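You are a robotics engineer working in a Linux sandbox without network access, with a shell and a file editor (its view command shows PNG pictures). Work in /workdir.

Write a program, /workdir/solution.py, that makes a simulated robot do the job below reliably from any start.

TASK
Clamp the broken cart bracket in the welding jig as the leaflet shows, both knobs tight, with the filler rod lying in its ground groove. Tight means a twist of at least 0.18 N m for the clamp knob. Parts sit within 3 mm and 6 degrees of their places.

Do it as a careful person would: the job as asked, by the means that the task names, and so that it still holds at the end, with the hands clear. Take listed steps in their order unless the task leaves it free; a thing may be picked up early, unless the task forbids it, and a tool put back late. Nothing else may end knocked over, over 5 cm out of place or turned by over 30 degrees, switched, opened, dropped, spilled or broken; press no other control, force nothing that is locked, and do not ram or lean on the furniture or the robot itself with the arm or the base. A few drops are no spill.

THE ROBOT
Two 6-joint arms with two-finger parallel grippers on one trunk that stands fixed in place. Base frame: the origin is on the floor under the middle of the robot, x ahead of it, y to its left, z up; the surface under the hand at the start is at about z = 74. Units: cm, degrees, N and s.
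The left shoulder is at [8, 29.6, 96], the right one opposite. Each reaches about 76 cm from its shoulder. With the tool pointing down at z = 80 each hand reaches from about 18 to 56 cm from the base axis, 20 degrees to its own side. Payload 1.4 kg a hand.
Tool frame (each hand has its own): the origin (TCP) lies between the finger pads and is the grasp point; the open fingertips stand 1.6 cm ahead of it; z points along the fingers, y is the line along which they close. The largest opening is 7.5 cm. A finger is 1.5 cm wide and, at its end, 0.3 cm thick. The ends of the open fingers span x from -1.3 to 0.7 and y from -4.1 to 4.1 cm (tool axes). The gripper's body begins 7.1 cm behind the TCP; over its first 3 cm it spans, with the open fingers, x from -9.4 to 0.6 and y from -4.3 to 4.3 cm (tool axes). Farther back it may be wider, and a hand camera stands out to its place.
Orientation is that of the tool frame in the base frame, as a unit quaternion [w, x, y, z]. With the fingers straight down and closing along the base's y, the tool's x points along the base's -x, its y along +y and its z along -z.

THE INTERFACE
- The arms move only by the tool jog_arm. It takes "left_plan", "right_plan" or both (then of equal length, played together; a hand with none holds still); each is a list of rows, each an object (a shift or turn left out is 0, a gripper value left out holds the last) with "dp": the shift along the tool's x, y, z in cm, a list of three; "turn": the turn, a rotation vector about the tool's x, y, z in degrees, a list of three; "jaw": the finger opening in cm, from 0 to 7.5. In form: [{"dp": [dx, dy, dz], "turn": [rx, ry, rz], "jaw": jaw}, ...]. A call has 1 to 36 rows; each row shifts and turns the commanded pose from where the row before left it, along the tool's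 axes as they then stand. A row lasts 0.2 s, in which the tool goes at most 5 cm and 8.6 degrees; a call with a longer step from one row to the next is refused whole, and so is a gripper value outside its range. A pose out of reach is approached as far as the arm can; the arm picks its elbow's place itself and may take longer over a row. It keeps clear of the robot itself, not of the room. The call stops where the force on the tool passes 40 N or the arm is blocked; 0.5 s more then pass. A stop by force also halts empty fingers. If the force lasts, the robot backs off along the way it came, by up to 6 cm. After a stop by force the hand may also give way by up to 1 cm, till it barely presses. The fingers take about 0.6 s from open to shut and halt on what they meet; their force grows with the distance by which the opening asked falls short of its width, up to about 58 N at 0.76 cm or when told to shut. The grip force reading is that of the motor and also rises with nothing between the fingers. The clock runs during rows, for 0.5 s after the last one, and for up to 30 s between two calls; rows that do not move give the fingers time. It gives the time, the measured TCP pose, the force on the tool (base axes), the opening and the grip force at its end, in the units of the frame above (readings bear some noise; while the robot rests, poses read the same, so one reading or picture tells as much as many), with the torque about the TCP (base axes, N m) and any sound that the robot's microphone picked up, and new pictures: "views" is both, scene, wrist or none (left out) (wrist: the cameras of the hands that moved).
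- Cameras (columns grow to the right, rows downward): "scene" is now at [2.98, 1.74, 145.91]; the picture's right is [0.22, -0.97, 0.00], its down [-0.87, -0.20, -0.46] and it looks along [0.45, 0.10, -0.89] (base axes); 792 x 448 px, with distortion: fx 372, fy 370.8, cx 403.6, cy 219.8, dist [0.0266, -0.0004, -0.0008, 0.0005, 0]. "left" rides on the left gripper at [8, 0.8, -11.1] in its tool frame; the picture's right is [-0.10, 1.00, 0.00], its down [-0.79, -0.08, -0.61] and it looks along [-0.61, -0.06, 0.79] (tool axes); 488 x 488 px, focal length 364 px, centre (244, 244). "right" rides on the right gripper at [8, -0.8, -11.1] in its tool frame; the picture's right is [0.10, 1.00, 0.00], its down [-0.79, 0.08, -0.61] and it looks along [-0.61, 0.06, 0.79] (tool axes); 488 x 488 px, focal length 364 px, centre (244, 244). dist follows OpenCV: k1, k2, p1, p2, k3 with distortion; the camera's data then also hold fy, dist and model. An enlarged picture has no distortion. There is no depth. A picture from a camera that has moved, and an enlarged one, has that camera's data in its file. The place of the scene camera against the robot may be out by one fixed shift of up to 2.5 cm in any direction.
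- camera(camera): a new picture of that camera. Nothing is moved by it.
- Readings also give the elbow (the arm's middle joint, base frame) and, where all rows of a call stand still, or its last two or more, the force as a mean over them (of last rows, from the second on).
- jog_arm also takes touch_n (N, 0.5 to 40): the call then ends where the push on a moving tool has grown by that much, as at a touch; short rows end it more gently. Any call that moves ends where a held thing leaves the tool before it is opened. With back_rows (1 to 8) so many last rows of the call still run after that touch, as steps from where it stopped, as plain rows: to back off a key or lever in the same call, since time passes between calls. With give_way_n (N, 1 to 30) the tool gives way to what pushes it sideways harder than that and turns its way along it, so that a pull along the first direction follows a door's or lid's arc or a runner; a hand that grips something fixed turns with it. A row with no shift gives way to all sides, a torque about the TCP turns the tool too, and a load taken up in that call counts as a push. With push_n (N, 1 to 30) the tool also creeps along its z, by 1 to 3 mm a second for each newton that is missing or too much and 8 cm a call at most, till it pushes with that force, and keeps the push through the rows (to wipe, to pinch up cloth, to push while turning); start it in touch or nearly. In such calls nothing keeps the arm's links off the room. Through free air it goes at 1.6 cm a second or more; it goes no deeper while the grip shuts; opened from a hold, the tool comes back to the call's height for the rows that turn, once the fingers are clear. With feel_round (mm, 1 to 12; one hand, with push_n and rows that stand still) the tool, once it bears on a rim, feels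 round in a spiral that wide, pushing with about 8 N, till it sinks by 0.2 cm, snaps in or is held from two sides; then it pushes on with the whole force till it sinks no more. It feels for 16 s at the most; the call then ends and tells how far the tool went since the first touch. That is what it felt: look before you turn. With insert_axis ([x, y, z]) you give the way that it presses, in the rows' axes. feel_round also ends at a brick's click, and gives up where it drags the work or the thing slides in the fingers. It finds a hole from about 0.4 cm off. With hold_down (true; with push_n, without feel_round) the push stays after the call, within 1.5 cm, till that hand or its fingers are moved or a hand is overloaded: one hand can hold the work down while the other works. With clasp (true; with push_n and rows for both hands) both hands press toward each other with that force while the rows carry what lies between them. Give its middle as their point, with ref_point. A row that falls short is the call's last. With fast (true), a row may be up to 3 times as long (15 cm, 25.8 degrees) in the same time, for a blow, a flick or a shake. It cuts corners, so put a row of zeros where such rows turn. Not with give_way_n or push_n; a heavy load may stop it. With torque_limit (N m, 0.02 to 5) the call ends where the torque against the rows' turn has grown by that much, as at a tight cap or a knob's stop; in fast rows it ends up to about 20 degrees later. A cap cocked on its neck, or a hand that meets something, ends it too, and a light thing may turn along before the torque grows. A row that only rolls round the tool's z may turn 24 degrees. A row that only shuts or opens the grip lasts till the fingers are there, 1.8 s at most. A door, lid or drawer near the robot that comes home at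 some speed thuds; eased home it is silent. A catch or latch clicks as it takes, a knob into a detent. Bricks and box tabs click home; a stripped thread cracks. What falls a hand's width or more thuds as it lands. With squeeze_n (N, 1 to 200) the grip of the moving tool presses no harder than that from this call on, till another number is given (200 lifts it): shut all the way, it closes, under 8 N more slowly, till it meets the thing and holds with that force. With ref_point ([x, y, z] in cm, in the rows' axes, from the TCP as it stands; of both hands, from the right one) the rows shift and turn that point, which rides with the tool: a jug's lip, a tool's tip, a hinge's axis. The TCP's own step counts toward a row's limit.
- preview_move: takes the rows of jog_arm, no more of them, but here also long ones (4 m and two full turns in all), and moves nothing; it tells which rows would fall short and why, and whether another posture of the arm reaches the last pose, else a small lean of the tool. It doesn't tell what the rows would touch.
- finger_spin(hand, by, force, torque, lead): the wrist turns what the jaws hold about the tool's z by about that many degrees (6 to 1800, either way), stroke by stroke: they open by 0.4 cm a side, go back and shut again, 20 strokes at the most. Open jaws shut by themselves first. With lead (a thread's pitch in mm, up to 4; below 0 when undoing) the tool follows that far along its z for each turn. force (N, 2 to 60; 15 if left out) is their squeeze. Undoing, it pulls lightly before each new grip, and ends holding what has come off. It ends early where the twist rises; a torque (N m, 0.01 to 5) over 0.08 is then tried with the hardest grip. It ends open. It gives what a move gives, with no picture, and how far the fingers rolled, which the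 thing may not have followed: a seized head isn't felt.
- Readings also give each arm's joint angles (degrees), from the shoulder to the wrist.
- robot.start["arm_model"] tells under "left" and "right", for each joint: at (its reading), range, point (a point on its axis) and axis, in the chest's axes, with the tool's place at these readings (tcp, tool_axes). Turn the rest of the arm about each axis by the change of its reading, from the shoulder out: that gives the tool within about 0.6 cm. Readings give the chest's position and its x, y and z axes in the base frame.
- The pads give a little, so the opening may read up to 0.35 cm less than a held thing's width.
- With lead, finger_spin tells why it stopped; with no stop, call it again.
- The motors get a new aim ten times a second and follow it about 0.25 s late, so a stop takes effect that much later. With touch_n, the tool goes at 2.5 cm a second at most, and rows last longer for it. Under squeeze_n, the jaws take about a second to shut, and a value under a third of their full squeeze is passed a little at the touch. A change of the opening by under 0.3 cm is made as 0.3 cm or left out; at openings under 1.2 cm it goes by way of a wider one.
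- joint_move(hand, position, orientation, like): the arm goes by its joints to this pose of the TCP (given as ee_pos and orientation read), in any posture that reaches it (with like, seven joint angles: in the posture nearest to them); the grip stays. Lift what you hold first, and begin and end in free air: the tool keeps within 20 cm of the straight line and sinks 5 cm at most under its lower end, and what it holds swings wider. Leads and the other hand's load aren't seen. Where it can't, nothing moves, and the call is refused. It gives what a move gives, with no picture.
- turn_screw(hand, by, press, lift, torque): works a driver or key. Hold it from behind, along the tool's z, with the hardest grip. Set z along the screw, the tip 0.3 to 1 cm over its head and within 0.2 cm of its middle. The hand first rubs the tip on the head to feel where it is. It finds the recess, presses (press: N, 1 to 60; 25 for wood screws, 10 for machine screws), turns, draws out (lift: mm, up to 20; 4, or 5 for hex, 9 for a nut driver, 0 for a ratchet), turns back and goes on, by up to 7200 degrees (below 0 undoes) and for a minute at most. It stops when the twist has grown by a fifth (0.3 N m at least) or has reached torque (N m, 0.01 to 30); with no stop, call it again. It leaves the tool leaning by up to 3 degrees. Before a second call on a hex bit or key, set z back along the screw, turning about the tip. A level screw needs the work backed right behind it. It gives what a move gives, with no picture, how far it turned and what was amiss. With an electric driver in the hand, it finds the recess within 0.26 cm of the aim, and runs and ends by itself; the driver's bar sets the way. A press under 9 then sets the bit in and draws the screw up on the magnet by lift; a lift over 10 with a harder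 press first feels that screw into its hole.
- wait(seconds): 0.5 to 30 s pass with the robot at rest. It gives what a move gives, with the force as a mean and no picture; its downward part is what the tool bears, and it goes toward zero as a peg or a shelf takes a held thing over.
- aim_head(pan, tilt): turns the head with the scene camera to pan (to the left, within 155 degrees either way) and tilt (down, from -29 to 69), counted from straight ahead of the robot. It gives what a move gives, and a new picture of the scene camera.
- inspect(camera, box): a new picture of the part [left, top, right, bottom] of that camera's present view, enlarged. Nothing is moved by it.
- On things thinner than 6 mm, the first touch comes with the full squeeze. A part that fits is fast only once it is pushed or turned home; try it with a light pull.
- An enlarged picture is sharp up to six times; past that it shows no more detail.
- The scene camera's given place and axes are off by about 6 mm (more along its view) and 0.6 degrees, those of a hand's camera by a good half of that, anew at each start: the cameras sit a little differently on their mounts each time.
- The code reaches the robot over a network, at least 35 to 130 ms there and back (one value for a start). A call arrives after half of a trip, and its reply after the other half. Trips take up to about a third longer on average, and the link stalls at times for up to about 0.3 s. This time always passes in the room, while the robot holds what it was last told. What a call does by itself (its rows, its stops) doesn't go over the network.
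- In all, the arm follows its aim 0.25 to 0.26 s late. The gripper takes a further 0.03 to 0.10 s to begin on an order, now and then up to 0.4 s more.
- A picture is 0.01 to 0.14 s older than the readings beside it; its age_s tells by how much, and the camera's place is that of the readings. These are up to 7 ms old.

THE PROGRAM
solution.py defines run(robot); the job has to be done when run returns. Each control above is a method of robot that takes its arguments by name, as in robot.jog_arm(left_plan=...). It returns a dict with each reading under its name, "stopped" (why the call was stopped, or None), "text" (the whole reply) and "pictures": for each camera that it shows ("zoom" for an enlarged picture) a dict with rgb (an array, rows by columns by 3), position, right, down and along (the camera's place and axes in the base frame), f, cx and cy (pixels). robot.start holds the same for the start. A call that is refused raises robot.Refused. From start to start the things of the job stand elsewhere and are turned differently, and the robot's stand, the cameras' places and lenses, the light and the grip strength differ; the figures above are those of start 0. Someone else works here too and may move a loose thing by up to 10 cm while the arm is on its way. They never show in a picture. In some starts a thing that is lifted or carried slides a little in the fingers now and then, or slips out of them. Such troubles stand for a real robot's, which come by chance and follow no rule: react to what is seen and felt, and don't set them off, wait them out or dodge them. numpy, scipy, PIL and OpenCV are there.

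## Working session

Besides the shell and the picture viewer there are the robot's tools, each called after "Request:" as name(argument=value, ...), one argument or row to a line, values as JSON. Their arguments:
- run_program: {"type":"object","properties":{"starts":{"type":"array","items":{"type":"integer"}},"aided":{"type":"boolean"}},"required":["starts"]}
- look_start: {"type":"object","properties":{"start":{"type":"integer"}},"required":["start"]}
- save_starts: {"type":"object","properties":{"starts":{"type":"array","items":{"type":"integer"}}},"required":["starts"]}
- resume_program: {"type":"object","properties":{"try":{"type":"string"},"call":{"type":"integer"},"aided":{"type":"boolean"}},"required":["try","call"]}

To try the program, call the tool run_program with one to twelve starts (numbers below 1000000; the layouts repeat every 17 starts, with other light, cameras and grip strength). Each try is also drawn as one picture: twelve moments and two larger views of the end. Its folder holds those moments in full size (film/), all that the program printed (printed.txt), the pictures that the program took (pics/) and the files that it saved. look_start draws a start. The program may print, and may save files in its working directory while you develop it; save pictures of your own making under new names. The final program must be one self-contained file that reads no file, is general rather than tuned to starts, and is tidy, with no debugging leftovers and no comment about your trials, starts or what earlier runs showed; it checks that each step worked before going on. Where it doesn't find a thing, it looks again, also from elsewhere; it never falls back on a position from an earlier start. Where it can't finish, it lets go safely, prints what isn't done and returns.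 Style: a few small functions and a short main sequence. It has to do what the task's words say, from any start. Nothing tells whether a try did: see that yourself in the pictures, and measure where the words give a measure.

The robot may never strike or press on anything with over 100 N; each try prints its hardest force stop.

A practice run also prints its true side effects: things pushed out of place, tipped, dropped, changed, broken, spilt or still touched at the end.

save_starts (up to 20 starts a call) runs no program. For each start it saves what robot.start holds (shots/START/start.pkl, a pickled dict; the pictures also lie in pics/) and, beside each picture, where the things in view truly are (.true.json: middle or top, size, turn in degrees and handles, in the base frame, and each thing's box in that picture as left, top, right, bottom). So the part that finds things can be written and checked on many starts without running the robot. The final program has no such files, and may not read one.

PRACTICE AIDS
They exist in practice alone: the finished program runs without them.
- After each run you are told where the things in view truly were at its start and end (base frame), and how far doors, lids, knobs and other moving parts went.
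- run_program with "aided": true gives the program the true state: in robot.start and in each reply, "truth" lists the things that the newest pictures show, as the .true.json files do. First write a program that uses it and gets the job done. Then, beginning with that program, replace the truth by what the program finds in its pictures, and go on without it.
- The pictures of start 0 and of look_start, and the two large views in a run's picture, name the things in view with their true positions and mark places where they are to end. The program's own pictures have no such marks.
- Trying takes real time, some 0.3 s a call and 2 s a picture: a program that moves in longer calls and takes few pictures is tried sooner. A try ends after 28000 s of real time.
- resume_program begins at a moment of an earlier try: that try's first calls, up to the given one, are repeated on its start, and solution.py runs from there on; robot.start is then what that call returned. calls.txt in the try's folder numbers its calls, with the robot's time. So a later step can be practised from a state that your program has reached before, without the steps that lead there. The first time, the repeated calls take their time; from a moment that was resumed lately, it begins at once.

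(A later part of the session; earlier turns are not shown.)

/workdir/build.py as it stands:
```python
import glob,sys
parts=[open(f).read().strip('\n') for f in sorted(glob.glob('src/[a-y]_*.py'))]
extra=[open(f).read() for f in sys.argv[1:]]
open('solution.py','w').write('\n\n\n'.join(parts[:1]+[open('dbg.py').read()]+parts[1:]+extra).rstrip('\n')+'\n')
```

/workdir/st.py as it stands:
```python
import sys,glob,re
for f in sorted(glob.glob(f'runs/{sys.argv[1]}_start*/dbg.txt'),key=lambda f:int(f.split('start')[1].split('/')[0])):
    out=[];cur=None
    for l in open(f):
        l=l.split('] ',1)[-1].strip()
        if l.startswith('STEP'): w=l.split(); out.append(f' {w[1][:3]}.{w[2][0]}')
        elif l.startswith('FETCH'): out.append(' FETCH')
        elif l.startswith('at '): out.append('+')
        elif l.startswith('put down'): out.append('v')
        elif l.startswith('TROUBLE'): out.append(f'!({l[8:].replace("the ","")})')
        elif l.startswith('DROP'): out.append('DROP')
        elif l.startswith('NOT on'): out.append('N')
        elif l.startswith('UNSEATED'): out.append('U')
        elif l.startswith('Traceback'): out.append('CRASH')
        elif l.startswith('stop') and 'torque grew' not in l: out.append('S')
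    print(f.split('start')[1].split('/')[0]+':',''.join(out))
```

Request:
run_program(
  starts=[103,105,112,200],
)

```text
start 103: the program ran to its end; ended at 465 s after 343 calls; force stops 0; side effects: none; picture: runs/041_start103/film.png
truly, at the start (base frame, cm): backing block middle [34.5, 41.8, 75.0], turned -57.0 degrees; heel bar middle [52.0, -17.2, 75.4], turned -43.0 degrees; locating pin middle [56.5, 28.5, 77.2], turned -111.0 degrees; locating pin middle [54.9, 24.4, 77.2], turned -111.0 degrees; round bracket half middle [32.9, 23.3, 75.0], turned 16.0 degrees; square bracket half middle [59.5, 2.6, 75.0], turned -96.0 degrees; clamp strap middle [59.5, 39.5, 74.5], turned -69.0 degrees; clamp strap middle [47.7, 44.7, 74.5], turned -135.0 degrees; filler rod middle [36.2, -10.2, 75.6], turned -77.0 degrees; clamp knob middle [30.1, 10.0, 75.1], turned 69.0 degrees; clamp knob middle [40.2, -18.6, 75.1], turned -177.0 degrees; rod rest middle [36.2, -10.2, 74.8], turned -77.0 degrees; pin block middle [55.7, 26.4, 75.1], turned -111.0 degrees
truly, at the end (base frame, cm): backing block middle [47.5, 6.9, 75.4], turned -90.0 degrees; heel bar middle [53.3, 6.9, 77.0], turned -90.0 degrees; locating pin middle [47.5, 15.5, 77.1], turned 93.0 degrees; locating pin middle [47.5, -1.6, 77.1], turned 90.0 degrees; round bracket half middle [47.5, 12.4, 77.4], turned -90.0 degrees; square bracket half middle [47.6, 1.4, 77.4], turned -93.0 degrees; clamp strap middle [59.5, 39.5, 74.5], turned -69.0 degrees; clamp strap middle [47.7, 44.7, 74.5], turned -135.0 degrees; filler rod middle [36.2, -10.2, 75.6], turned -77.0 degrees; clamp knob middle [30.1, 10.0, 75.1], turned 69.0 degrees; clamp knob middle [40.2, -18.6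, 75.1], turned -177.0 degrees; drink holder middle [32.5, -43.8, 76.8], turned -90.0 degrees; console lid middle [41.5, -39.5, 75.2], turned -90.0 degrees; stem cap middle [31.5, -55.5, 74.7], turned -90.0 degrees; ball cup middle [49.5, -35.5, 75.1], turned -90.0 degrees; rod rest middle [36.2, -10.2, 74.8], turned -77.0 degrees
Done.

start 105: the program ran to its end; ended at 611 s after 446 calls; force stops 0; side effects: none; picture: runs/041_start105/film.png
truly, at the start (base frame, cm): backing block middle [28.0, 4.4, 75.0], turned -136.0 degrees; heel bar middle [56.5, -40.3, 75.4], turned 148.0 degrees; locating pin middle [52.2, 13.6, 77.2], turned -98.0 degrees; locating pin middle [51.6, 9.2, 77.2], turned -98.0 degrees; round bracket half middle [43.4, 25.3, 75.0], turned 110.0 degrees; square bracket half middle [41.1, -31.0, 75.0], turned -55.0 degrees; clamp strap middle [31.8, 26.7, 74.5], turned -150.0 degrees; clamp strap middle [35.5, 2.0, 74.5], turned -175.0 degrees; filler rod middle [30.4, -16.0, 75.6], turned -84.0 degrees; clamp knob middle [53.7, -4.7, 75.1], turned 156.0 degrees; clamp knob middle [21.1, -21.0, 75.1], turned 58.0 degrees; drink holder middle [27.5, -58.8, 76.8], turned -90.0 degrees; console lid middle [36.5, -54.5, 75.2], turned -90.0 degrees; ball cup middle [44.5, -50.5, 75.1], turned -90.0 degrees; ball cup middle [44.5, -57.1, 75.1], turned -90.0 degrees; golf ball middle [52.5, -50.7, 77.0], turned -90.0 degrees
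truly, at the end (base frame, cm): backing block middle [42.5, -8.1, 75.4], turned 90.0 degrees; heel bar middle [48.3, -8.0, 77.0], turned -90.0 degrees; locating pin middle [42.5, -16.6, 77.1], turned 90.0 degrees; locating pin middle [42.5, 0.5, 77.1], turned 90.0 degrees; round bracket half middle [42.4, -2.5, 77.4], turned -91.0 degrees; square bracket half middle [42.5, -13.6, 77.4], turned -90.0 degrees; clamp strap middle [31.8, 26.7, 74.5], turned -150.0 degrees; clamp strap middle [35.5, 2.0, 74.5], turned -175.0 degrees; filler rod middle [30.4, -16.0, 75.6], turned -84.0 degrees; clamp knob middle [53.7, -4.7, 75.1], turned 156.0 degrees; clamp knob middle [21.1, -21.0, 75.1], turned 58.0 degrees; rod rest middle [30.4, -16.0, 74.8], turned -84.0 degrees; drink holder middle [27.5, -58.8, 76.8], turned -90.0 degrees; console lid middle [36.5, -54.5, 75.2], turned -90.0 degrees; ball cup middle [44.5, -50.5, 75.1], turned -90.0 degrees
Done.

start 112: the program ran to its end; ended at 667 s after 486 calls; force stops 0; side effects: none; picture: runs/041_start112/film.png
truly, at the start (base frame, cm): backing block middle [31.6, 8.5, 75.0], turned 62.0 degrees; locating pin middle [55.8, 24.7, 77.2], turned -103.0 degrees; locating pin middle [54.8, 20.5, 77.2], turned -103.0 degrees; round bracket half middle [32.9, 24.5, 75.0], turned 105.0 degrees; square bracket half middle [53.7, -29.7, 75.0], turned 59.0 degrees; clamp strap middle [44.8, 41.3, 74.5], turned -96.0 degrees; clamp strap middle [53.7, 14.6, 74.5], turned -84.0 degrees; filler rod middle [35.3, -15.5, 75.6], turned -68.0 degrees; clamp knob middle [35.8, -7.6, 75.1], turned 141.0 degrees; clamp knob middle [42.8, -33.2, 75.1], turned -99.0 degrees; rod rest middle [35.3, -15.5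, 74.8], turned -68.0 degrees; pin block middle [55.3, 22.6, 75.1], turned -103.0 degrees
truly, at the end (base frame, cm): backing block middle [47.5, -3.0, 75.4], turned -90.0 degrees; heel bar middle [53.3, -3.0, 77.0], turned -90.0 degrees; locating pin middle [47.5, 5.6, 77.1], turned 92.0 degrees; locating pin middle [47.5, -11.5, 77.1], turned 91.0 degrees; round bracket half middle [47.6, 2.5, 77.4], turned -90.0 degrees; square bracket half middle [47.6, -8.5, 77.4], turned -90.0 degrees; clamp strap middle [44.8, 41.3, 74.5], turned -96.0 degrees; clamp strap middle [53.7, 14.6, 74.5], turned -84.0 degrees; filler rod middle [35.3, -15.5, 75.6], turned -68.0 degrees; clamp knob middle [35.8, -7.6, 75.1], turned 141.0 degrees; clamp knob middle [42.8, -33.2, 75.1], turned -99.0 degrees; rod rest middle [35.3, -15.5, 74.8], turned -68.0 degrees; drink holder middle [32.5, -53.8, 76.8], turned -90.0 degrees; console lid middle [41.5, -49.5, 75.2], turned -90.0 degrees; ball cup middle [49.5, -45.5, 75.1], turned -90.0 degrees
Done.

start 200: the program ran to its end; ended at 789 s after 535 calls; force stops 0; side effects: none; picture: runs/041_start200/film.png
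truly, at the start (base frame, cm): backing block middle [36.0, 11.5, 75.0], turned -6.0 degrees; heel bar middle [55.7, -26.8, 75.4], turned 36.0 degrees; locating pin middle [64.2, 24.6, 77.2], turned -91.0 degrees; locating pin middle [64.1, 20.2, 77.2], turned -91.0 degrees; round bracket half middle [52.8, 35.6, 75.0], turned 85.0 degrees; square bracket half middle [41.9, -22.7, 75.0], turned 15.0 degrees; clamp strap middle [46.4, 23.4, 74.5], turned 26.0 degrees; clamp strap middle [37.3, 21.3, 74.5], turned -59.0 degrees; filler rod middle [42.3, -12.5, 75.6], turned -54.0 degrees; clamp knob middle [75.7, -21.7, 75.1], turned 129.0 degrees; clamp knob middle [39.7, 2.4, 75.1], turned -84.0 degrees; drink holder middle [37.5, -48.8, 76.8], turned -90.0 degrees; console lid middle [46.5, -44.5, 75.2], turned -90.0 degrees; stem cap middle [36.5, -60.5, 74.7], turned -90.0 degrees; ball cup middle [54.5, -40.5, 75.1], turned -90.0 degrees; ball cup middle [54.5, -47.1, 75.1], turned -90.0 degrees
truly, at the end (base frame, cm): backing block middle [52.5, 1.9, 75.4], turned 90.0 degrees; heel bar middle [58.3, 1.9, 77.0], turned -90.0 degrees; locating pin middle [52.6, -6.5, 77.1], turned 87.0 degrees; locating pin middle [52.5, 10.6, 77.1], turned -151.0 degrees; round bracket half middle [52.6, 7.5, 77.4], turned -90.0 degrees; square bracket half middle [52.6, -3.5, 77.4], turned -90.0 degrees; clamp strap middle [46.4, 23.4, 74.5], turned 26.0 degrees; clamp strap middle [37.3, 21.3, 74.5], turned -59.0 degrees; filler rod middle [42.3, -12.5, 75.6], turned -54.0 degrees; clamp knob middle [75.7, -21.7, 75.1], turned 129.0 degrees; clamp knob middle [39.7, 2.4, 75.1], turned -84.0 degrees; drink holder middle [37.5, -48.8, 76.8], turned -90.0 degrees; console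 lid middle [46.5, -44.5, 75.2], turned -90.0 degrees; rod rest middle [42.3, -12.5, 74.8], turned -54.0 degrees
Done.
```

```bash
cd /workdir && python3 st.py 041; for s in 103 105 112 200; do echo == $s; sed -n '/STEP round/,$p' runs/041_start$s/dbg.txt | grep -e STEP -e ASKEW -e SEATED -e examined -e TROUBLE -e "down" -e gripped | cut -c1-170; done
```

```text
103:  blo.l+ pin.l+ pin.l+ hee.l+ rou.l+ rou.l+ squ.r+
105:  blo.r+ pin.lv pin.r+ pin.l+ hee.r+ rou.l+ rou.l+ squ.r+ squ.r+
112:  blo.r+ pin.lv pin.r+ pin.l+ hee.rv hee.r+ rou.l+ rou.l+ squ.r+ squ.r+
200:  blo.l+ pin.lv pin.r+ pin.lv pin.l+ hee.rv hee.l+ rou.l+ rou.l+ squ.r+ squ.r+
== 103
[213 364s] STEP round left 0.78 [29.48 24.44 76.11 16.04  5.   -0.  ] [ 47.56  17.79  78.43 -89.63   5.     0.  ] twist 0.00 [-0.    0.25  2.09] 6.29
[220 374s]    gripped 4.52 4.49 4.49 [ 0.18 -0.03  0.17  0.08 -0.02 -0.12] [ 0.  -0.4 -0.2]
[221 376s] ASKEW round 1
[235 406s]       down [ 0.31 -0.26  0.05 -0.02 -0.09  0.16]
[243 417s] SEATED round 0.32 [ 0.06 -2.39 -0.2   0.02 -0.06  0.12] d049 d050 d051
[261 458s]    examined round [50.25 11.25 75.  ] 0.86 [47.46 17.53 76.5 ] [-0.01  0.01  1.  ] -3.30 71 d052 d053 d054
[263 470s] STEP round left 0.07 [ 47.4   18.04  78.62 -82.52  20.     0.  ] [ 47.56  18.06  78.47 -89.63  20.    -0.  ] twist 0.00 [-0.    0.52  2.13] 6.29
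[270 478s]    gripped 4.52 4.49 4.49 [ 0.17 -0.15 -0.1  -0.12  0.05 -0.05] [-0.4 -0.1  1.5]
[290 506s]       down [ 0.03 -0.14 -0.05  0.04 -0.05  0.17]
[298 516s] SEATED round 0.71 [-0.1   1.2  -0.33  0.05 -0.02  0.1 ] d059 d060 d061
[306 531s] STEP square right 4.77 [59.35 -0.43 75.86 84.58 50.   -0.  ] [47.69 -1.6  78.22 90.37 50.    0.  ] twist 0.00 [-0.    1.94  1.88] 5.52
[315 548s]    gripped 4.73 4.82 4.82 [ 0.32 -0.02 -0.22  0.13  0.05 -0.03] [1.9 0.4 0.6]
[316 550s] ASKEW square -1
[335 581s]       down [ 0.91 -0.27  0.94  0.14  0.09  0.07]
[343 591s] SEATED square 0.60 [ 0.14 -0.58 -2.69 -0.03 -0.05  0.09] d066 d067 d068
== 105
[256 422s] STEP round left 1.29 [45.92 21.82 76.16 79.62 15.   -0.  ] [  44.04    0.44   78.47 -120.59   15.      0.  ] twist 0.00 [0.24 0.36 2.13] 6.36
[263 432s]    gripped 4.48 4.56 4.56 [-0.25  0.11  0.27  0.08 -0.07 -0.01] [-0.2  0.4  0.1]
[264 433s] ASKEW round -1
[288 474s]       down [-0.17  0.12 -0.31 -0.01 -0.07  0.14]
[296 485s] SEATED round 0.58 [-0.18  0.87 -7.34 -0.04 -0.09  0.12] d055 d056 d057
[314 529s]    examined round [44.5  -6.75 75.  ] 0.90 [43.71  0.02 76.46] [-0.01 -0.    1.  ] -3.35 66 d058 d059 d060
[316 546s] STEP round left 0.08 [ 43.8    0.53  78.6  -98.15  20.    -0.  ] [ 43.8    0.61  78.47 -90.59  20.     0.  ] twist 0.00 [-0.    0.52  2.13] 6.29
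[323 558s]    gripped 4.52 4.49 4.49 [-0.27 -0.2  -0.34 -0.02 -0.09  0.06] [ 1.1 -0.1  1.5]
[341 584s]       down [ 0.16  0.21  0.08 -0.1  -0.11  0.18]
[349 595s] SEATED round 0.68 [ 0.02  1.64 -1.01 -0.09 -0.06  0.15] d065 d066 d067
[355 600s] STEP square right 1.09 [ 43.3  -33.54  75.99 -56.12  -0.01  -0.  ] [ 43.63 -16.16  78.38 -90.59  -0.     0.  ] twist 0.00 [-0.   -0.95  2.04] 6.62
[363 611s]    gripped 4.72 4.82 4.82 [ 0.02  0.09  0.11 -0.09  0.08 -0.11] [ 1.6 -0.1  0.2]
[364 612s] ASKEW square 1
[384 642s]       down [ 0.52  0.03 -0.55 -0.11  0.09  0.17]
[392 655s] SEATED square 0.66 [ 0.11  1.59  6.41 -0.08  0.03  0.07] d072 d073 d074
[410 705s]    examined square [ 44.5  -10.75  75.  ] 0.90 [ 43.52 -17.06  76.43] [ 0.02 -0.01  1.  ] -3.38 76 d075 d076 d077
[412 722s] STEP square right 0.07 [ 43.51 -16.78  78.58  96.18  20.    -0.  ] [ 43.62 -16.83  78.47  89.41  20.     0.  ] twist 0.00 [-0.   -0.28  2.13] 6.62
[420 732s]    gripped 4.72 4.82 4.82 [ 0.02  0.13 -0.23 -0.03 -0.02 -0.11] [1.  0.4 1.2]
[438 762s]       down [-0.2  -0.22 -0.08  0.01 -0.15  0.14]
[446 773s] SEATED square 0.65 [ 0.27  0.82  0.59  0.05 -0.09  0.06] d082 d083 d084
== 112
[298 483s] STEP round left 1.22 [ 33.33  21.42  76.13 -90.33   5.    -0.  ] [47.19  4.7  78.43 74.87  5.   -0.  ] twist 0.00 [-0.06 -0.24  2.09] 6.30
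[305 493s]    gripped 4.48 4.50 4.50 [ 0.2  -0.2  -0.14  0.03  0.02 -0.01] [ 0.3 -0.5  0.1]
[306 495s] ASKEW round -1
[327 537s]       down [-0.02  0.28 -0.16 -0.04 -0.12  0.26]
[335 552s] SEATED round 0.68 [ 0.09  1.59 -7.15  0.02  0.08  0.17] d061 d062 d063
[353 597s]    examined round [48.5  -1.75 75.  ] 0.88 [47.27  5.04 76.44] [-0.02  0.    1.  ] -3.37 69 d064 d065 d066
[355 611s] STEP round left 0.19 [ 47.36   5.63  78.55 -97.1   25.     0.  ] [ 47.25   5.54  78.46 -90.13  25.    -0.  ] twist 0.00 [-0.    0.6   2.12] 6.29
[362 620s]    gripped 4.51 4.49 4.49 [-0.09  0.06 -0.09  0.01 -0.12  0.07] [-0.9  0.2  1.9]
[384 651s]       down [-0.27 -0.04  0.15  0.01  0.07  0.15]
[392 662s] SEATED round 0.69 [-0.14  1.63 -0.75  0.05  0.09  0.14] d071 d072 d073
[398 667s] STEP square right 2.44 [ 54.49 -28.89  76.07  59.18   5.    -0.  ] [ 47.21 -11.21  78.43 -90.13   5.     0.  ] twist 0.00 [-0.   -1.05  2.09] 6.62
[405 678s]    gripped 4.72 4.82 4.82 [-0.13  0.06 -0.13  0.04 -0.06  0.05] [-1.   0.3 -0.9]
[406 680s] ASKEW square 1
[426 721s]       down [ 0.27  0.26 -0.23 -0.02  0.04  0.18]
[434 734s] SEATED square 0.54 [ 0.23  1.42  6.56 -0.01  0.06  0.04] d078 d079 d080
[452 783s]    examined square [48.25 -5.5  75.  ] 0.87 [ 47.15 -12.18  76.37] [ 0.02 -0.01  1.  ] -3.44 74 d081 d082 d083
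[454 804s] STEP square right 0.05 [ 47.14 -11.9   78.52  96.81  20.    -0.  ] [ 47.21 -11.98  78.47  89.87  20.     0.  ] twist 0.00 [-0.   -0.28  2.13] 6.62
[461 818s]    gripped 4.72 4.82 4.82 [-0.14  0.2  -0.22 -0.    0.05  0.1 ] [-1.7 -0.7  1.2]
[478 851s]       down [-0.43 -0.11 -0.43  0.03 -0.07  0.14]
[486 865s] SEATED square 0.57 [ 0.4  -0.41 -0.06  0.11 -0.05  0.05] d088 d089 d090
== 200
[343 595s] STEP round left 0.35 [53.38 31.8  76.13 85.28 25.   -0.  ] [ 53.6   10.66  78.46 -89.41  25.    -0.  ] twist 0.00 [-0.    0.6   2.12] 6.29
[350 606s]    gripped 4.52 4.49 4.49 [ 0.22  0.19  0.11 -0.    0.   -0.03] [ 0.2 -0.4  0. ]
[351 607s] ASKEW round 1
[373 646s]       down [-0.13 -0.26  0.08  0.05 -0.09  0.17]
[381 656s] SEATED round 0.32 [-0.13 -1.2  -1.88  0.12 -0.    0.07] d064 d065 d066
[399 702s]    examined round [56.75  3.5  75.  ] 0.90 [53.59 10.07 76.53] [0.01 0.01 1.  ] -3.28 68 d067 d068 d069
[401 720s] STEP round left 0.39 [ 53.5   10.74  78.61 -82.45  30.    -0.  ] [ 53.6   10.74  78.44 -89.41  30.     0.  ] twist 0.00 [-0.    0.68  2.1 ] 6.29
[408 732s]    gripped 4.52 4.49 4.49 [-0.13 -0.31 -0.02 -0.01 -0.04 -0.09] [-1.7  0.2  1.5]
[428 765s]       down [-0.36 -0.09  0.27  0.05  0.01  0.13]
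[436 776s] SEATED round 0.64 [-0.47 -0.31 -0.68  0.12  0.1   0.08] d074 d075 d076
[442 783s] STEP square right 2.52 [ 45.47 -23.11  76.1   15.44 -10.     0.  ] [ 53.77  -6.39  78.48 -89.41 -10.     0.  ] twist 0.00 [ 0.   -0.76  2.14] 6.62
[449 795s]    gripped 4.72 4.82 4.82 [-0.18  0.18 -0.03 -0.12  0.02  0.05] [ 0.  -0.9  1.2]
[450 797s] ASKEW square -1
[473 884s]       down [ 0.55  0.1  -0.11 -0.03  0.05  0.14]
[481 900s] SEATED square 0.31 [ 0.33 -0.19 -2.15 -0.03  0.14  0.09] d081 d082 d083
[499 945s]    examined square [54.   -8.25 75.  ] 0.87 [53.77 -7.01 76.4 ] [ 0.02 -0.01  1.  ] -3.41 54 d084 d085 d086
[501 960s] STEP square right 1.01 [53.79 -7.04 78.44 83.61 40.   -0.  ] [53.78 -7.16 78.36 90.59 40.    0.  ] twist 0.00 [-0.    0.02  2.02] 6.62
[508 974s]    gripped 4.71 4.82 4.82 [-0.07  0.03  0.13  0.07 -0.07 -0.07] [ 0.4 -0.3  2.7]
[527 1006s]       down [ 0.93  0.32  0.09  0.05 -0.08  0.16]
[535 1016s] SEATED square 0.59 [ 0.27 -0.79  0.46  0.13 -0.03  0.08] d091 d092 d093
```

```bash
cd /workdir
cp -r src old/src_run042; python3 build.py
```

```text
(no output)
```

Request:
run_program(
  starts=[256,258,259,260,261,262,263,266,267,268,269,270],
)

```text
start 256: the program ran to its end; ended at 983 s after 670 calls; force stops 0; side effects: none; picture: runs/042_start256/film.png
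truly, at the start (base frame, cm): backing block middle [34.5, 41.8, 75.0], turned -57.0 degrees; heel bar middle [52.0, -17.2, 75.4], turned -43.0 degrees; locating pin middle [56.5, 28.5, 77.2], turned -111.0 degrees; locating pin middle [54.9, 24.4, 77.2], turned -111.0 degrees; round bracket half middle [32.9, 23.3, 75.0], turned 16.0 degrees; square bracket half middle [59.5, 2.6, 75.0], turned -96.0 degrees; clamp strap middle [59.5, 39.5, 74.5], turned -69.0 degrees; clamp strap middle [47.7, 44.7, 74.5], turned -135.0 degrees; filler rod middle [36.2, -10.2, 75.6], turned -77.0 degrees; clamp knob middle [30.1, 10.0, 75.1], turned 69.0 degrees; clamp knob middle [40.2, -18.6, 75.1], turned -177.0 degrees; drink holder middle [32.5, -43.8, 76.8], turned -90.0 degrees; console lid middle [41.5, -39.5, 75.2], turned -90.0 degrees; stem cap middle [31.5, -55.5, 74.7], turned -90.0 degrees; ball cup middle [49.5, -35.5, 75.1], turned -90.0 degrees; ball cup middle [49.5, -42.1, 75.1], turned -90.0 degrees
truly, at the end (base frame, cm): backing block middle [47.5, 6.9, 75.4], turned -90.0 degrees; heel bar middle [53.3, 6.9, 77.0], turned -90.0 degrees; locating pin middle [47.5, 15.4, 77.1], turned 89.0 degrees; locating pin middle [47.5, -1.6, 77.1], turned 90.0 degrees; round bracket half middle [47.6, 12.3, 77.4], turned -90.0 degrees; square bracket half middle [47.6, 1.4, 77.4], turned -90.0 degrees; clamp strap middle [50.4, 11.1, 78.9], turned -90.0 degrees; clamp strap middle [50.4, 2.7, 78.9], turned -90.0 degrees; filler rod middle [47.4, 6.9, 78.3], turned -90.0 degrees; clamp knob middle [50.8, 11.2, 80.5], turned 9.0 degrees; clamp knob middle [50.7, 2.9, 80.5], turned 72.0 degrees; drink holder middle [32.5, -43.8, 76.8], turned -90.0 degrees; console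 lid middle [41.5, -39.5, 75.2], turned -90.0 degrees; stem cap middle [31.5, -55.5, 74.7], turned -90.0 degrees; rod rest middle [36.2, -10.2, 74.8], turned -77.0 degrees; ball cup middle [49.5, -35.5, 75.1], turned -90.0 degrees
Done.

start 258: the program ran to its end; ended at 1100 s after 730 calls; force stops 0; side effects: none; picture: runs/042_start258/film.png
truly, at the start (base frame, cm): backing block middle [28.0, 4.4, 75.0], turned -136.0 degrees; heel bar middle [56.5, -40.3, 75.4], turned 148.0 degrees; locating pin middle [52.2, 13.6, 77.2], turned -98.0 degrees; locating pin middle [51.6, 9.2, 77.2], turned -98.0 degrees; round bracket half middle [43.4, 25.3, 75.0], turned 110.0 degrees; square bracket half middle [41.1, -31.0, 75.0], turned -55.0 degrees; clamp strap middle [31.8, 26.8, 74.5], turned -150.0 degrees; clamp strap middle [35.5, 2.0, 74.5], turned -175.0 degrees; filler rod middle [30.4, -16.0, 75.6], turned -84.0 degrees; clamp knob middle [53.7, -4.7, 75.1], turned 156.0 degrees; clamp knob middle [21.1, -20.9, 75.1], turned 58.0 degrees; rod rest middle [30.4, -16.0, 74.8], turned -84.0 degrees; pin block middle [51.9, 11.4, 75.1], turned -98.0 degrees
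truly, at the end (base frame, cm): backing block middle [42.5, -7.9, 75.4], turned 90.0 degrees; heel bar middle [48.3, -8.0, 77.0], turned -89.0 degrees; locating pin middle [42.5, -16.5, 77.1], turned -50.0 degrees; locating pin middle [42.5, 0.5, 77.1], turned 90.0 degrees; round bracket half middle [42.5, -2.5, 77.4], turned -90.0 degrees; square bracket half middle [42.5, -13.4, 77.4], turned -90.0 degrees; clamp strap middle [45.4, -3.8, 78.9], turned -90.0 degrees; clamp strap middle [45.4, -12.2, 78.9], turned -91.0 degrees; filler rod middle [42.6, -7.9, 78.3], turned -90.0 degrees; clamp knob middle [45.7, -3.7, 80.5], turned 67.0 degrees; clamp knob middle [45.7, -12.3, 80.5], turned -66.0 degrees; rod rest middle [30.4, -16.0, 74.8], turned -84.0 degrees; drink holder middle [27.5, -58.8, 76.8], turned -90.0 degrees; console lid middle [36.5, -54.5, 75.2], turned -90.0 degrees; ball cup middle [44.5, -50.5, 75.1], turned -90.0 degrees
Done.

start 259: the program ran to its end; ended at 1023 s after 660 calls; force stops 0; side effects: none; picture: runs/042_start259/film.png
truly, at the start (base frame, cm): backing block middle [55.0, 4.5, 75.0], turned 25.0 degrees; heel bar middle [54.0, -21.5, 75.4], turned -29.0 degrees; locating pin middle [44.4, 18.7, 77.2], turned -71.0 degrees; locating pin middle [45.9, 14.6, 77.2], turned -71.0 degrees; round bracket half middle [30.9, 22.4, 75.0], turned -78.0 degrees; square bracket half middle [37.2, -33.4, 75.0], turned -15.0 degrees; clamp strap middle [28.7, 35.7, 74.5], turned 123.0 degrees; clamp strap middle [33.3, -1.0, 74.5], turned 19.0 degrees; filler rod middle [34.0, -21.1, 75.6], turned -65.0 degrees; clamp knob middle [43.0, -24.3, 75.1], turned -128.0 degrees; clamp knob middle [31.1,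 -9.6, 75.1], turned -7.0 degrees; pin block middle [45.2, 16.7, 75.1], turned -71.0 degrees; rod rest middle [34.0, -21.1, 74.8], turned -65.0 degrees
truly, at the end (base frame, cm): backing block middle [42.4, -3.0, 75.4], turned 90.0 degrees; heel bar middle [48.3, -3.0, 77.0], turned 90.0 degrees; locating pin middle [42.5, -11.4, 77.1], turned -90.0 degrees; locating pin middle [42.5, 5.5, 77.1], turned -90.0 degrees; round bracket half middle [42.5, 2.4, 77.4], turned -90.0 degrees; square bracket half middle [42.5, -8.4, 77.4], turned -90.0 degrees; clamp strap middle [45.4, -7.2, 78.9], turned -91.0 degrees; clamp strap middle [45.3, 1.2, 78.9], turned -90.0 degrees; filler rod middle [42.4, -2.9, 78.3], turned -90.0 degrees; clamp knob middle [45.6, -7.1, 80.5], turned 138.0 degrees; clamp knob middle [45.8, 1.1, 80.5], turned -64.0 degrees; rod rest middle [34.0, -21.1, 74.8], turned -64.0 degrees; drink holder middle [27.5, -53.8, 76.8], turned -90.0 degrees; console lid middle [36.5, -49.5, 75.2], turned -90.0 degrees; ball cup middle [44.5, -45.5, 75.1], turned -90.0 degrees; pin block middle [45.1, 16.7, 75.1], turned -71.0 degrees
Done.

start 260: the program ran to its end; ended at 1215 s after 807 calls; force stops 0; side effects: none; picture: runs/042_start260/film.png
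truly, at the start (base frame, cm): backing block middle [25.7, 26.8, 75.0], turned -3.0 degrees; heel bar middle [57.4, -0.5, 75.4], turned 73.0 degrees; locating pin middle [59.5, 37.1, 77.2], turned -77.0 degrees; locating pin middle [60.5, 32.8, 77.2], turned -77.0 degrees; round bracket half middle [55.4, 19.0, 75.0], turned -78.0 degrees; square bracket half middle [38.3, -21.2, 75.0], turned 45.0 degrees; clamp strap middle [38.1, 44.5, 74.5], turned -131.0 degrees; clamp strap middle [27.1, 37.2, 74.5], turned 117.0 degrees; filler rod middle [26.2, -12.9, 75.6], turned -122.0 degrees; clamp knob middle [48.3, -22.2, 75.1], turned 141.0 degrees; clamp knob middle [29.5, 6.1, 75.1], turned -144.0 degrees; drink holder middle [27.5, -43.8, 76.8], turned -90.0 degrees; console lid middle [36.5, -39.5, 75.2], turned -90.0 degrees; ball cup middle [44.5, -35.5, 75.1], turned -90.0 degrees; ball cup middle [44.5, -42.1, 75.1], turned -90.0 degrees; ball cup middle [44.5, -48.7, 75.1], turned -90.0 degrees
truly, at the end (base frame, cm): backing block middle [42.6, 7.0, 75.4], turned -90.0 degrees; heel bar middle [48.3, 7.0, 77.0], turned 90.0 degrees; locating pin middle [42.5, -1.5, 77.1], turned -91.0 degrees; locating pin middle [42.5, 15.5, 77.1], turned -91.0 degrees; round bracket half middle [42.6, 12.5, 77.4], turned -90.0 degrees; square bracket half middle [42.5, 1.6, 77.4], turned -90.0 degrees; clamp strap middle [45.4, 2.8, 78.9], turned -91.0 degrees; clamp strap middle [45.4, 11.2, 78.9], turned -91.0 degrees; filler rod middle [42.6, 7.1, 78.3], turned -90.0 degrees; clamp knob middle [45.8, 2.8, 80.5], turned -5.0 degrees; clamp knob middle [45.6, 11.3, 80.5], turned 130.0 degrees; drink holder middle [27.5, -43.8, 76.8], turned -90.0 degrees; console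 lid middle [36.5, -39.5, 75.2], turned -90.0 degrees; rod rest middle [26.1, -13.1, 74.8], turned -122.0 degrees; ball cup middle [44.5, -35.5, 75.1], turned -90.0 degrees; stem cap middle [26.5, -55.5, 74.7], turned -90.0 degrees
Done.

start 261: the program ran to its end; ended at 1121 s after 709 calls; force stops 0; side effects: none; picture: runs/042_start261/film.png
truly, at the start (base frame, cm): backing block middle [39.9, 23.0, 75.0], turned -91.0 degrees; heel bar middle [55.5, -23.6, 75.4], turned 105.0 degrees; locating pin middle [51.7, 16.1, 77.2], turned -104.0 degrees; locating pin middle [50.6, 11.8, 77.2], turned -104.0 degrees; round bracket half middle [52.1, 38.1, 75.0], turned -153.0 degrees; square bracket half middle [45.1, -40.6, 75.0], turned 52.0 degrees; clamp strap middle [55.5, 1.6, 74.5], turned 85.0 degrees; clamp strap middle [32.2, 7.4, 74.5], turned 5.0 degrees; filler rod middle [29.1, -24.7, 75.6], turned -126.0 degrees; clamp knob middle [27.7, -2.8, 75.1], turned -72.0 degrees; clamp knob middle [55.7, -6.6, 75.1], turned 178.0 degrees; drink holder middle [27.5, -58.8, 76.8], turned -90.0 degrees; console lid middle [36.5, -54.5, 75.2], turned -90.0 degrees; ball cup middle [44.5, -50.5, 75.1], turned -90.0 degrees; rod rest middle [29.1, -24.7, 74.8], turned -126.0 degrees; ball cup middle [44.5, -57.1, 75.1], turned -90.0 degrees
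truly, at the end (base frame, cm): backing block middle [42.5, -8.0, 75.4], turned -90.0 degrees; heel bar middle [48.3, -8.1, 77.0], turned -90.0 degrees; locating pin middle [42.5, -16.6, 77.1], turned 90.0 degrees; locating pin middle [42.5, 0.4, 77.1], turned 90.0 degrees; round bracket half middle [42.6, -2.7, 77.4], turned -90.0 degrees; square bracket half middle [42.6, -13.6, 77.4], turned -90.0 degrees; clamp strap middle [45.4, -12.3, 78.9], turned -90.0 degrees; clamp strap middle [45.4, -3.9, 78.9], turned -89.0 degrees; filler rod middle [42.6, -8.1, 78.3], turned -90.0 degrees; clamp knob middle [45.6, -3.9, 80.5], turned -164.0 degrees; clamp knob middle [45.7, -12.1, 80.5], turned 65.0 degrees; rod rest middle [29.1, -24.7, 74.8], turned -126.0 degrees; drink holder middle [27.5, -58.8, 76.8], turned -90.0 degrees; console lid middle [36.5, -54.5, 75.2], turned -90.0 degrees; ball cup middle [44.5, -50.5, 75.1], turned -90.0 degrees
Done.

start 262: the program ran to its end; ended at 1037 s after 694 calls; force stops 0; side effects: none; picture: runs/042_start262/film.png
truly, at the start (base frame, cm): backing block middle [39.3, 11.4, 75.0], turned 173.0 degrees; heel bar middle [50.5, -29.6, 75.4], turned 6.0 degrees; round bracket half middle [45.9, 24.3, 75.0], turned -77.0 degrees; square bracket half middle [62.0, -28.0, 75.0], turned -95.0 degrees; clamp strap middle [34.4, 21.3, 74.5], turned -85.0 degrees; clamp strap middle [36.0, -6.4, 74.5], turned 53.0 degrees; filler rod middle [38.4, -15.8, 75.6], turned -113.0 degrees; clamp knob middle [32.0, 7.0, 75.1], turned -83.0 degrees; clamp knob middle [30.0, -13.4, 75.1], turned -164.0 degrees; rod rest middle [38.3, -15.8, 74.8], turned -113.0 degrees; pin block middle [56.1, 31.4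, 75.1], turned -91.0 degrees
truly, at the end (base frame, cm): backing block middle [47.5, -3.0, 75.4], turned -90.0 degrees; heel bar middle [53.3, -3.0, 77.0], turned 90.0 degrees; locating pin middle [47.5, 5.5, 77.1], turned -91.0 degrees; locating pin middle [47.5, -11.5, 77.1], turned -91.0 degrees; round bracket half middle [47.5, 2.4, 77.4], turned -91.0 degrees; square bracket half middle [47.6, -8.5, 77.4], turned -90.0 degrees; clamp strap middle [50.4, 1.2, 78.9], turned -91.0 degrees; clamp strap middle [50.3, -7.2, 78.9], turned -90.0 degrees; filler rod middle [47.5, -3.0, 78.3], turned -90.0 degrees; clamp knob middle [50.6, 1.3, 80.5], turned 140.0 degrees; clamp knob middle [50.8, -7.1, 80.5], turned 62.0 degrees; rod rest middle [38.3, -15.8, 74.8], turned -113.0 degrees; drink holder middle [32.5, -53.8, 76.8], turned -90.0 degrees; console lid middle [41.5, -49.5, 75.2], turned -90.0 degrees; ball cup middle [49.5, -45.5, 75.1], turned -90.0 degrees
Done.

start 263: the program ran to its end; ended at 1053 s after 723 calls; force stops 0; side effects: none; picture: runs/042_start263/film.png
truly, at the start (base frame, cm): backing block middle [60.4, 22.3, 75.0], turned 121.0 degrees; heel bar middle [63.8, -17.6, 75.4], turned -94.0 degrees; locating pin middle [53.4, 35.9, 77.2], turned -90.0 degrees; locating pin middle [53.4, 31.5, 77.2], turned -90.0 degrees; round bracket half middle [40.8, 30.0, 75.0], turned 165.0 degrees; square bracket half middle [61.7, -2.9, 75.0], turned -62.0 degrees; clamp strap middle [31.6, 44.6, 74.5], turned 85.0 degrees; clamp strap middle [51.6, 47.0, 74.5], turned 111.0 degrees; filler rod middle [37.1, -18.0, 75.6], turned -52.0 degrees; clamp knob middle [47.6, -19.6, 75.1], turned -123.0 degrees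; rod rest middle [37.1, -18.0, 74.8], turned -52.0 degrees; pin block middle [53.4, 33.7, 75.1], turned -90.0 degrees
truly, at the end (base frame, cm): backing block middle [47.5, 2.0, 75.4], turned 90.0 degrees; heel bar middle [53.3, 1.9, 77.0], turned -90.0 degrees; locating pin middle [47.5, 10.5, 77.1], turned -91.0 degrees; locating pin middle [47.5, -6.6, 77.1], turned -90.0 degrees; round bracket half middle [47.6, 7.4, 77.4], turned -90.0 degrees; square bracket half middle [47.6, -3.6, 77.4], turned -90.0 degrees; clamp strap middle [50.4, 6.2, 78.9], turned -91.0 degrees; clamp strap middle [50.4, -2.3, 78.9], turned -89.0 degrees; filler rod middle [47.7, 1.9, 78.2], turned -90.0 degrees; clamp knob middle [50.6, -2.1, 80.5], turned 138.0 degrees; clamp knob middle [50.6, 6.2, 80.5], turned 149.0 degrees; drink holder middle [32.5, -48.8, 76.8], turned -90.0 degrees; rod rest middle [37.1, -18.0, 74.8], turned -52.0 degrees; console lid middle [41.5, -44.5, 75.2], turned -90.0 degrees; ball cup middle [49.5, -40.5, 75.1], turned -90.0 degrees; pin block middle [53.3, 33.7, 75.1], turned -90.0 degrees
Done.

start 266: the program ran to its end; ended at 947 s after 611 calls; force stops 0; side effects: none; picture: runs/042_start266/film.png
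truly, at the start (base frame, cm): backing block middle [56.1, 3.5, 75.0], turned 56.0 degrees; heel bar middle [27.4, 9.0, 75.4], turned 59.0 degrees; round bracket half middle [31.6, 32.8, 75.0], turned -129.0 degrees; square bracket half middle [30.0, -25.2, 75.0], turned -112.0 degrees; clamp strap middle [35.0, 12.7, 74.5], turned 9.0 degrees; clamp strap middle [47.0, 25.8, 74.5], turned -53.0 degrees; filler rod middle [34.7, -9.5, 75.6], turned -64.0 degrees; clamp knob middle [24.8, -15.5, 75.1], turned -101.0 degrees; clamp knob middle [53.0, -19.9, 75.1], turned -7.0 degrees; rod rest middle [34.7, -9.5, 74.8], turned -64.0 degrees; ball cup middle [44.5, -35.5, 75.1], turned -90.0 degrees; console lid middle [36.5, -39.5, 75.2], turned -90.0 degrees
truly, at the end (base frame, cm): backing block middle [42.5, 7.0, 75.4], turned 90.0 degrees; heel bar middle [48.3, 7.0, 77.0], turned 90.0 degrees; locating pin middle [42.5, 15.5, 77.1], turned 90.0 degrees; locating pin middle [42.5, -1.5, 77.1], turned 90.0 degrees; round bracket half middle [42.5, 12.4, 77.4], turned -90.0 degrees; square bracket half middle [42.6, 1.4, 77.4], turned -90.0 degrees; clamp strap middle [45.4, 2.7, 78.9], turned -90.0 degrees; clamp strap middle [45.4, 11.2, 78.9], turned -90.0 degrees; filler rod middle [42.5, 6.9, 78.2], turned -90.0 degrees; clamp knob middle [45.6, 11.2, 80.5], turned 150.0 degrees; clamp knob middle [45.6, 2.7, 80.5], turned -142.0 degrees; drink holder middle [27.5, -43.8, 76.8], turned -90.0 degrees; console lid middle [36.5, -39.5, 75.2], turned -90.0 degrees; ball cup middle [44.5, -35.5, 75.1], turned -90.0 degrees; stem cap middle [26.5, -55.5, 74.7], turned -90.0 degrees; ball cup middle [44.5, -42.1, 75.1], turned -90.0 degrees
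Done.

start 267: the program ran to its end; ended at 1023 s after 698 calls; force stops 0; side effects: none; picture: runs/042_start267/film.png
truly, at the start (base frame, cm): backing block middle [31.4, 4.3, 75.0], turned -83.0 degrees; heel bar middle [33.9, -30.8, 75.4], turned 146.0 degrees; locating pin middle [36.9, 30.2, 77.2], turned -82.0 degrees; locating pin middle [37.6, 25.8, 77.2], turned -82.0 degrees; round bracket half middle [21.2, 13.3, 75.0], turned 68.0 degrees; square bracket half middle [49.4, -31.4, 75.0], turned 130.0 degrees; clamp strap middle [33.6, 15.9, 74.5], turned 57.0 degrees; clamp strap middle [53.2, 18.6, 74.5], turned 14.0 degrees; filler rod middle [28.2, -22.3, 75.6], turned -61.0 degrees; clamp knob middle [31.6, -4.3, 75.1], turned -63.0 degrees; clamp knob middle [29.1, -13.6, 75.1], turned 159.0 degrees; rod rest middle [28.2, -22.3, 74.8], turned -61.0 degrees; pin block middle [37.2, 28.0, 75.1], turned -82.0 degrees
truly, at the end (base frame, cm): backing block middle [42.4, -3.0, 75.4], turned -90.0 degrees; heel bar middle [48.3, -3.1, 77.0], turned -90.0 degrees; locating pin middle [42.5, 5.5, 77.1], turned -90.0 degrees; locating pin middle [42.5, -11.6, 77.1], turned -90.0 degrees; round bracket half middle [42.5, 2.5, 77.4], turned -90.0 degrees; square bracket half middle [42.5, -8.5, 77.4], turned -90.0 degrees; clamp strap middle [45.4, 1.2, 78.9], turned -90.0 degrees; clamp strap middle [45.4, -7.2, 78.9], turned -90.0 degrees; filler rod middle [42.5, -3.0, 78.2], turned -90.0 degrees; clamp knob middle [45.6, 1.1, 80.5], turned -138.0 degrees; clamp knob middle [45.7, -7.1, 80.5], turned 64.0 degrees; rod rest middle [28.2, -22.3, 74.8], turned -61.0 degrees; pin block middle [37.2, 28.0, 75.1],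 turned -82.0 degrees; drink holder middle [27.5, -53.8, 76.8], turned -90.0 degrees; console lid middle [36.5, -49.5, 75.2], turned -90.0 degrees; ball cup middle [44.5, -45.5, 75.1], turned -90.0 degrees
Done.

start 268: the program ran to its end; ended at 1252 s after 838 calls; force stops 0; side effects: none; picture: runs/042_start268/film.png
truly, at the start (base frame, cm): backing block middle [36.0, 11.5, 75.0], turned -6.0 degrees; heel bar middle [55.7, -26.8, 75.4], turned 36.0 degrees; locating pin middle [64.2, 24.6, 77.2], turned -91.0 degrees; locating pin middle [64.1, 20.2, 77.2], turned -91.0 degrees; round bracket half middle [52.8, 35.6, 75.0], turned 85.0 degrees; square bracket half middle [41.9, -22.7, 75.0], turned 15.0 degrees; clamp strap middle [46.4, 23.4, 74.5], turned 26.0 degrees; clamp strap middle [37.3, 21.3, 74.5], turned -59.0 degrees; filler rod middle [42.3, -12.5, 75.6], turned -54.0 degrees; clamp knob middle [75.7, -21.7, 75.1], turned 129.0 degrees; clamp knob middle [39.7, 2.4, 75.1], turned -84.0 degrees; drink holder middle [37.5, -48.8, 76.8], turned -90.0 degrees; console lid middle [46.5, -44.5, 75.2], turned -90.0 degrees; stem cap middle [36.5, -60.5, 74.7], turned -90.0 degrees; ball cup middle [54.5, -40.5, 75.1], turned -90.0 degrees; ball cup middle [54.5, -47.1, 75.1], turned -90.0 degrees
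truly, at the end (base frame, cm): backing block middle [52.5, 2.0, 75.4], turned -91.0 degrees; heel bar middle [58.3, 2.0, 77.0], turned -90.0 degrees; locating pin middle [52.5, -6.5, 77.1], turned -59.0 degrees; locating pin middle [52.5, 10.5, 77.1], turned -91.0 degrees; round bracket half middle [52.4, 7.5, 77.4], turned -90.0 degrees; square bracket half middle [52.5, -3.4, 77.4], turned -91.0 degrees; clamp strap middle [55.4, -2.2, 78.9], turned -90.0 degrees; clamp strap middle [55.4, 6.2, 78.9], turned -91.0 degrees; filler rod middle [52.4, 2.1, 78.3], turned -90.0 degrees; clamp knob middle [55.8, -2.3, 80.5], turned -14.0 degrees; clamp knob middle [55.6, 6.2, 80.5], turned 151.0 degrees; drink holder middle [37.5, -48.8, 76.8], turned -90.0 degrees; console lid middle [46.5, -44.5, 75.2], turned -90.0 degrees; rod rest middle [42.3, -12.4, 74.8], turned -54.0 degrees
Done.

start 269: the program ran to its end; ended at 961 s after 658 calls; force stops 0; side effects: none; picture: runs/042_start269/film.png
truly, at the start (base frame, cm): backing block middle [58.1, 13.4, 75.0], turned -37.0 degrees; heel bar middle [57.2, -38.7, 75.4], turned 91.0 degrees; locating pin middle [54.4, 22.3, 77.2], turned -101.0 degrees; round bracket half middle [39.9, 11.9, 75.0], turned 130.0 degrees; square bracket half middle [50.8, -28.1, 75.0], turned -105.0 degrees; clamp strap middle [44.5, 23.2, 74.5], turned -145.0 degrees; clamp strap middle [32.9, 25.4, 74.5], turned -29.0 degrees; filler rod middle [35.8, -12.9, 75.6], turned -59.0 degrees; clamp knob middle [46.6, -42.8, 75.1], turned 67.0 degrees; clamp knob middle [31.2, -35.7, 75.1], turned 71.0 degrees; rod rest middle [35.8, -12.9, 74.8], turned -59.0 degrees; pin block middle [54.8, 24.4, 75.1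], turned -101.0 degrees
truly, at the end (base frame, cm): backing block middle [47.5, -8.1, 75.4], turned -90.0 degrees; heel bar middle [53.3, -8.0, 77.0], turned -90.0 degrees; locating pin middle [47.5, -16.5, 77.1], turned 91.0 degrees; locating pin middle [47.5, 0.5, 77.1], turned 90.0 degrees; round bracket half middle [47.6, -2.5, 77.4], turned -90.0 degrees; square bracket half middle [47.6, -13.6, 77.4], turned -90.0 degrees; clamp strap middle [50.4, -3.8, 78.9], turned -91.0 degrees; clamp strap middle [50.4, -12.3, 78.9], turned -90.0 degrees; filler rod middle [47.5, -8.0, 78.2], turned -90.0 degrees; clamp knob middle [50.8, -12.2, 80.5], turned 9.0 degrees; clamp knob middle [50.8, -3.8, 80.5], turned 1.0 degrees; rod rest middle [35.8, -12.9, 74.8], turned -59.0 degrees; drink holder middle [32.5, -58.8, 76.8], turned -90.0 degrees; console lid middle [41.5, -54.5, 75.2], turned -90.0 degrees
Done.

start 270: the program ran to its end; ended at 962 s after 671 calls; force stops 0; side effects: none; picture: runs/042_start270/film.png
truly, at the start (base frame, cm): backing block middle [37.3, 20.6, 75.0], turned -6.0 degrees; heel bar middle [28.1, -33.4, 75.4], turned 13.0 degrees; round bracket half middle [28.9, -1.4, 75.0], turned -77.0 degrees; square bracket half middle [28.5, -43.7, 75.0], turned -166.0 degrees; clamp strap middle [29.8, 10.1, 74.5], turned -171.0 degrees; clamp strap middle [43.2, 11.0, 74.5], turned -59.0 degrees; filler rod middle [26.6, -19.5, 75.6], turned -68.0 degrees; clamp knob middle [29.9, -11.7, 75.1], turned 1.0 degrees; clamp knob middle [51.8, -34.0, 75.1], turned 97.0 degrees; rod rest middle [26.6, -19.5, 74.8], turned -68.0 degrees; ball cup middle [44.5, -50.5, 75.1], turned -90.0 degrees; pin block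 middle [57.8, 21.7, 75.1], turned -70.0 degrees; console lid middle [36.5, -54.5, 75.2], turned -90.0 degrees
truly, at the end (base frame, cm): backing block middle [42.5, -8.0, 75.4], turned 90.0 degrees; heel bar middle [48.3, -8.1, 77.0], turned 90.0 degrees; locating pin middle [42.5, -16.6, 77.1], turned -91.0 degrees; locating pin middle [42.5, 0.5, 77.1], turned -91.0 degrees; round bracket half middle [42.6, -2.6, 77.4], turned -90.0 degrees; square bracket half middle [42.5, -13.6, 77.4], turned -90.0 degrees; clamp strap middle [45.4, -3.8, 78.9], turned -90.0 degrees; clamp strap middle [45.4, -12.3, 78.9], turned -89.0 degrees; filler rod middle [42.7, -8.1, 78.2], turned -90.0 degrees; clamp knob middle [45.7, -3.9, 80.5], turned -82.0 degrees; clamp knob middle [45.8, -12.2, 80.5], turned 7.0 degrees; rod rest middle [26.5, -19.4, 74.8], turned -67.0 degrees; drink holder middle [27.5, -58.8, 76.8], turned -90.0 degrees; console lid middle [36.5, -54.5, 75.2], turned -90.0 degrees; ball cup middle [44.5, -50.5, 75.1], turned -90.0 degrees
Done.
```

```bash
cd /workdir; python3 st.py 042 | cut -c1-400; ls runs/042_start256 | grep -v -e '^d[0-9]' -e snap; grep -h SEATED runs/042_*/dbg.txt | awk '{k=$4; s[k]=s[k]" "$5} END{for(k in s) print k, s[k]}'
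```

```text
256:  blo.l+ pin.l+ pin.l+ hee.l+ rou.l!(round is not where it was) rou.l+ squ.r+ str.l+ str.lv str.l+ kno.l+ kno.r+ rod.l+
258:  blo.r+ pin.lv pin.r+ pin.l+ hee.r+ rou.l+ squ.r+ str.l+!(strap is out of reach) pus.l str.l+ kno.r+ kno.rv kno.r+ rod.r+
259:  blo.l+ pin.l+ pin.l+ hee.r!(heel is not where it was) hee.r+ rou.l+ squ.r+ str.r+ str.lv str.r+ kno.r+ kno.r+ rod.r+
260:  blo.l+++!(block does not go in)v blo.r+ pin.l+ pin.l+ hee.r+ rou.l+ squ.rv squ.r+ str.lv str.l+ str.lv str.l+ kno.l!(knob is not where it was) kno.l+ kno.r+ rod.l+
261:  blo.l+ pin.l+ pin.l+ hee.r+ rou.lvS!(left arm did not get to where it should)S!(in clearing left arm did not get to where it should) rou.r+ squ.r+ str.r+ str.lv str.r++ kno.r+ kno.r+ rod.r+
262:  blo.l+ pin.l+ pin.l+ hee.r!(heel is not where it was) hee.r++ rou.l+ squ.rv squ.r+ str.l++ str.r+ kno.r+ kno.r+ rod.r+
263:  blo.l+ pin.l+ pin.l+ hee.rv hee.l+ rou.l+ squ.l+ str.lv str.l+ str.lv str.r+ kno.r+ kno.rv kno.r+ rod.r+
266:  blo.l+ pin.l+ pin.l+ hee.l+ rou.l+ squ.r+ str.l+ str.r!(strap is not where it was) str.r+ kno.r+ kno.r+ rod.l+
267:  blo.r+ pin.l+ pin.l+ hee.r+ rou.l+ squ.r+ str.l!(strap is not where it was) str.r+ str.lv str.r+ kno.r+ kno.r+ rod.r+
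268:  blo.l!(block is not where it was) blo.r+ pin.l+++!(pin does not go in)v pin.r+ pin.l+ hee.rv hee.l+ rou.l+ squ.r+ str.l+ str.lv str.r+ kno.l+ pus.r kno.rv kno.r+ rod.r+
269:  blo.l+ pin.l+ pin.l+ hee.r+ rou.l+ squ.r+ str.l+ str.r+++ kno.r+ kno.r+ rod.r+
270:  blo.l+ pin.l+ pin.l+ hee.r+ rou.r+ squ.rSDROP!(a part slipped out of fingers) squ.r+ str.l+ str.r+ kno.r+ kno.r+ rod.r+
calls.txt
dbg.txt
film
film.png
log.pkl
pics
printed.txt
solution.py
rod  0.74 0.68 0.72 0.68 0.68 0.72 0.60 0.72 0.72 0.68 0.74 0.73
square  0.55 0.66 0.59 0.61 0.58 0.59 0.57 0.59 0.60 0.60 0.61 0.67
round  0.72 0.68 0.69 0.69 0.68 0.70 0.66 0.71 0.70 0.66 0.69 0.69
block  0.90 0.90 0.90 0.89 0.90 0.89 0.88 0.89 0.90 0.89 0.90 0.89
strap  0.76 0.80 0.79 0.78 0.85 0.80 0.74 0.76 0.78 0.81 0.79 0.80 0.73 0.79 0.77 0.78 0.78 0.78 0.83 0.79 0.68 0.84 0.84 0.75
pin  0.80 0.79 0.81 0.79 0.83 0.79 0.76 0.73 0.82 0.79 0.83 0.77 0.80 0.76 0.78 0.76 0.81 0.79 0.83 0.79 0.82 0.77 0.80 0.79
heel  0.90 0.63 0.64 0.61 0.75 0.90 0.85 0.71 0.61 0.89 0.65 0.70
```

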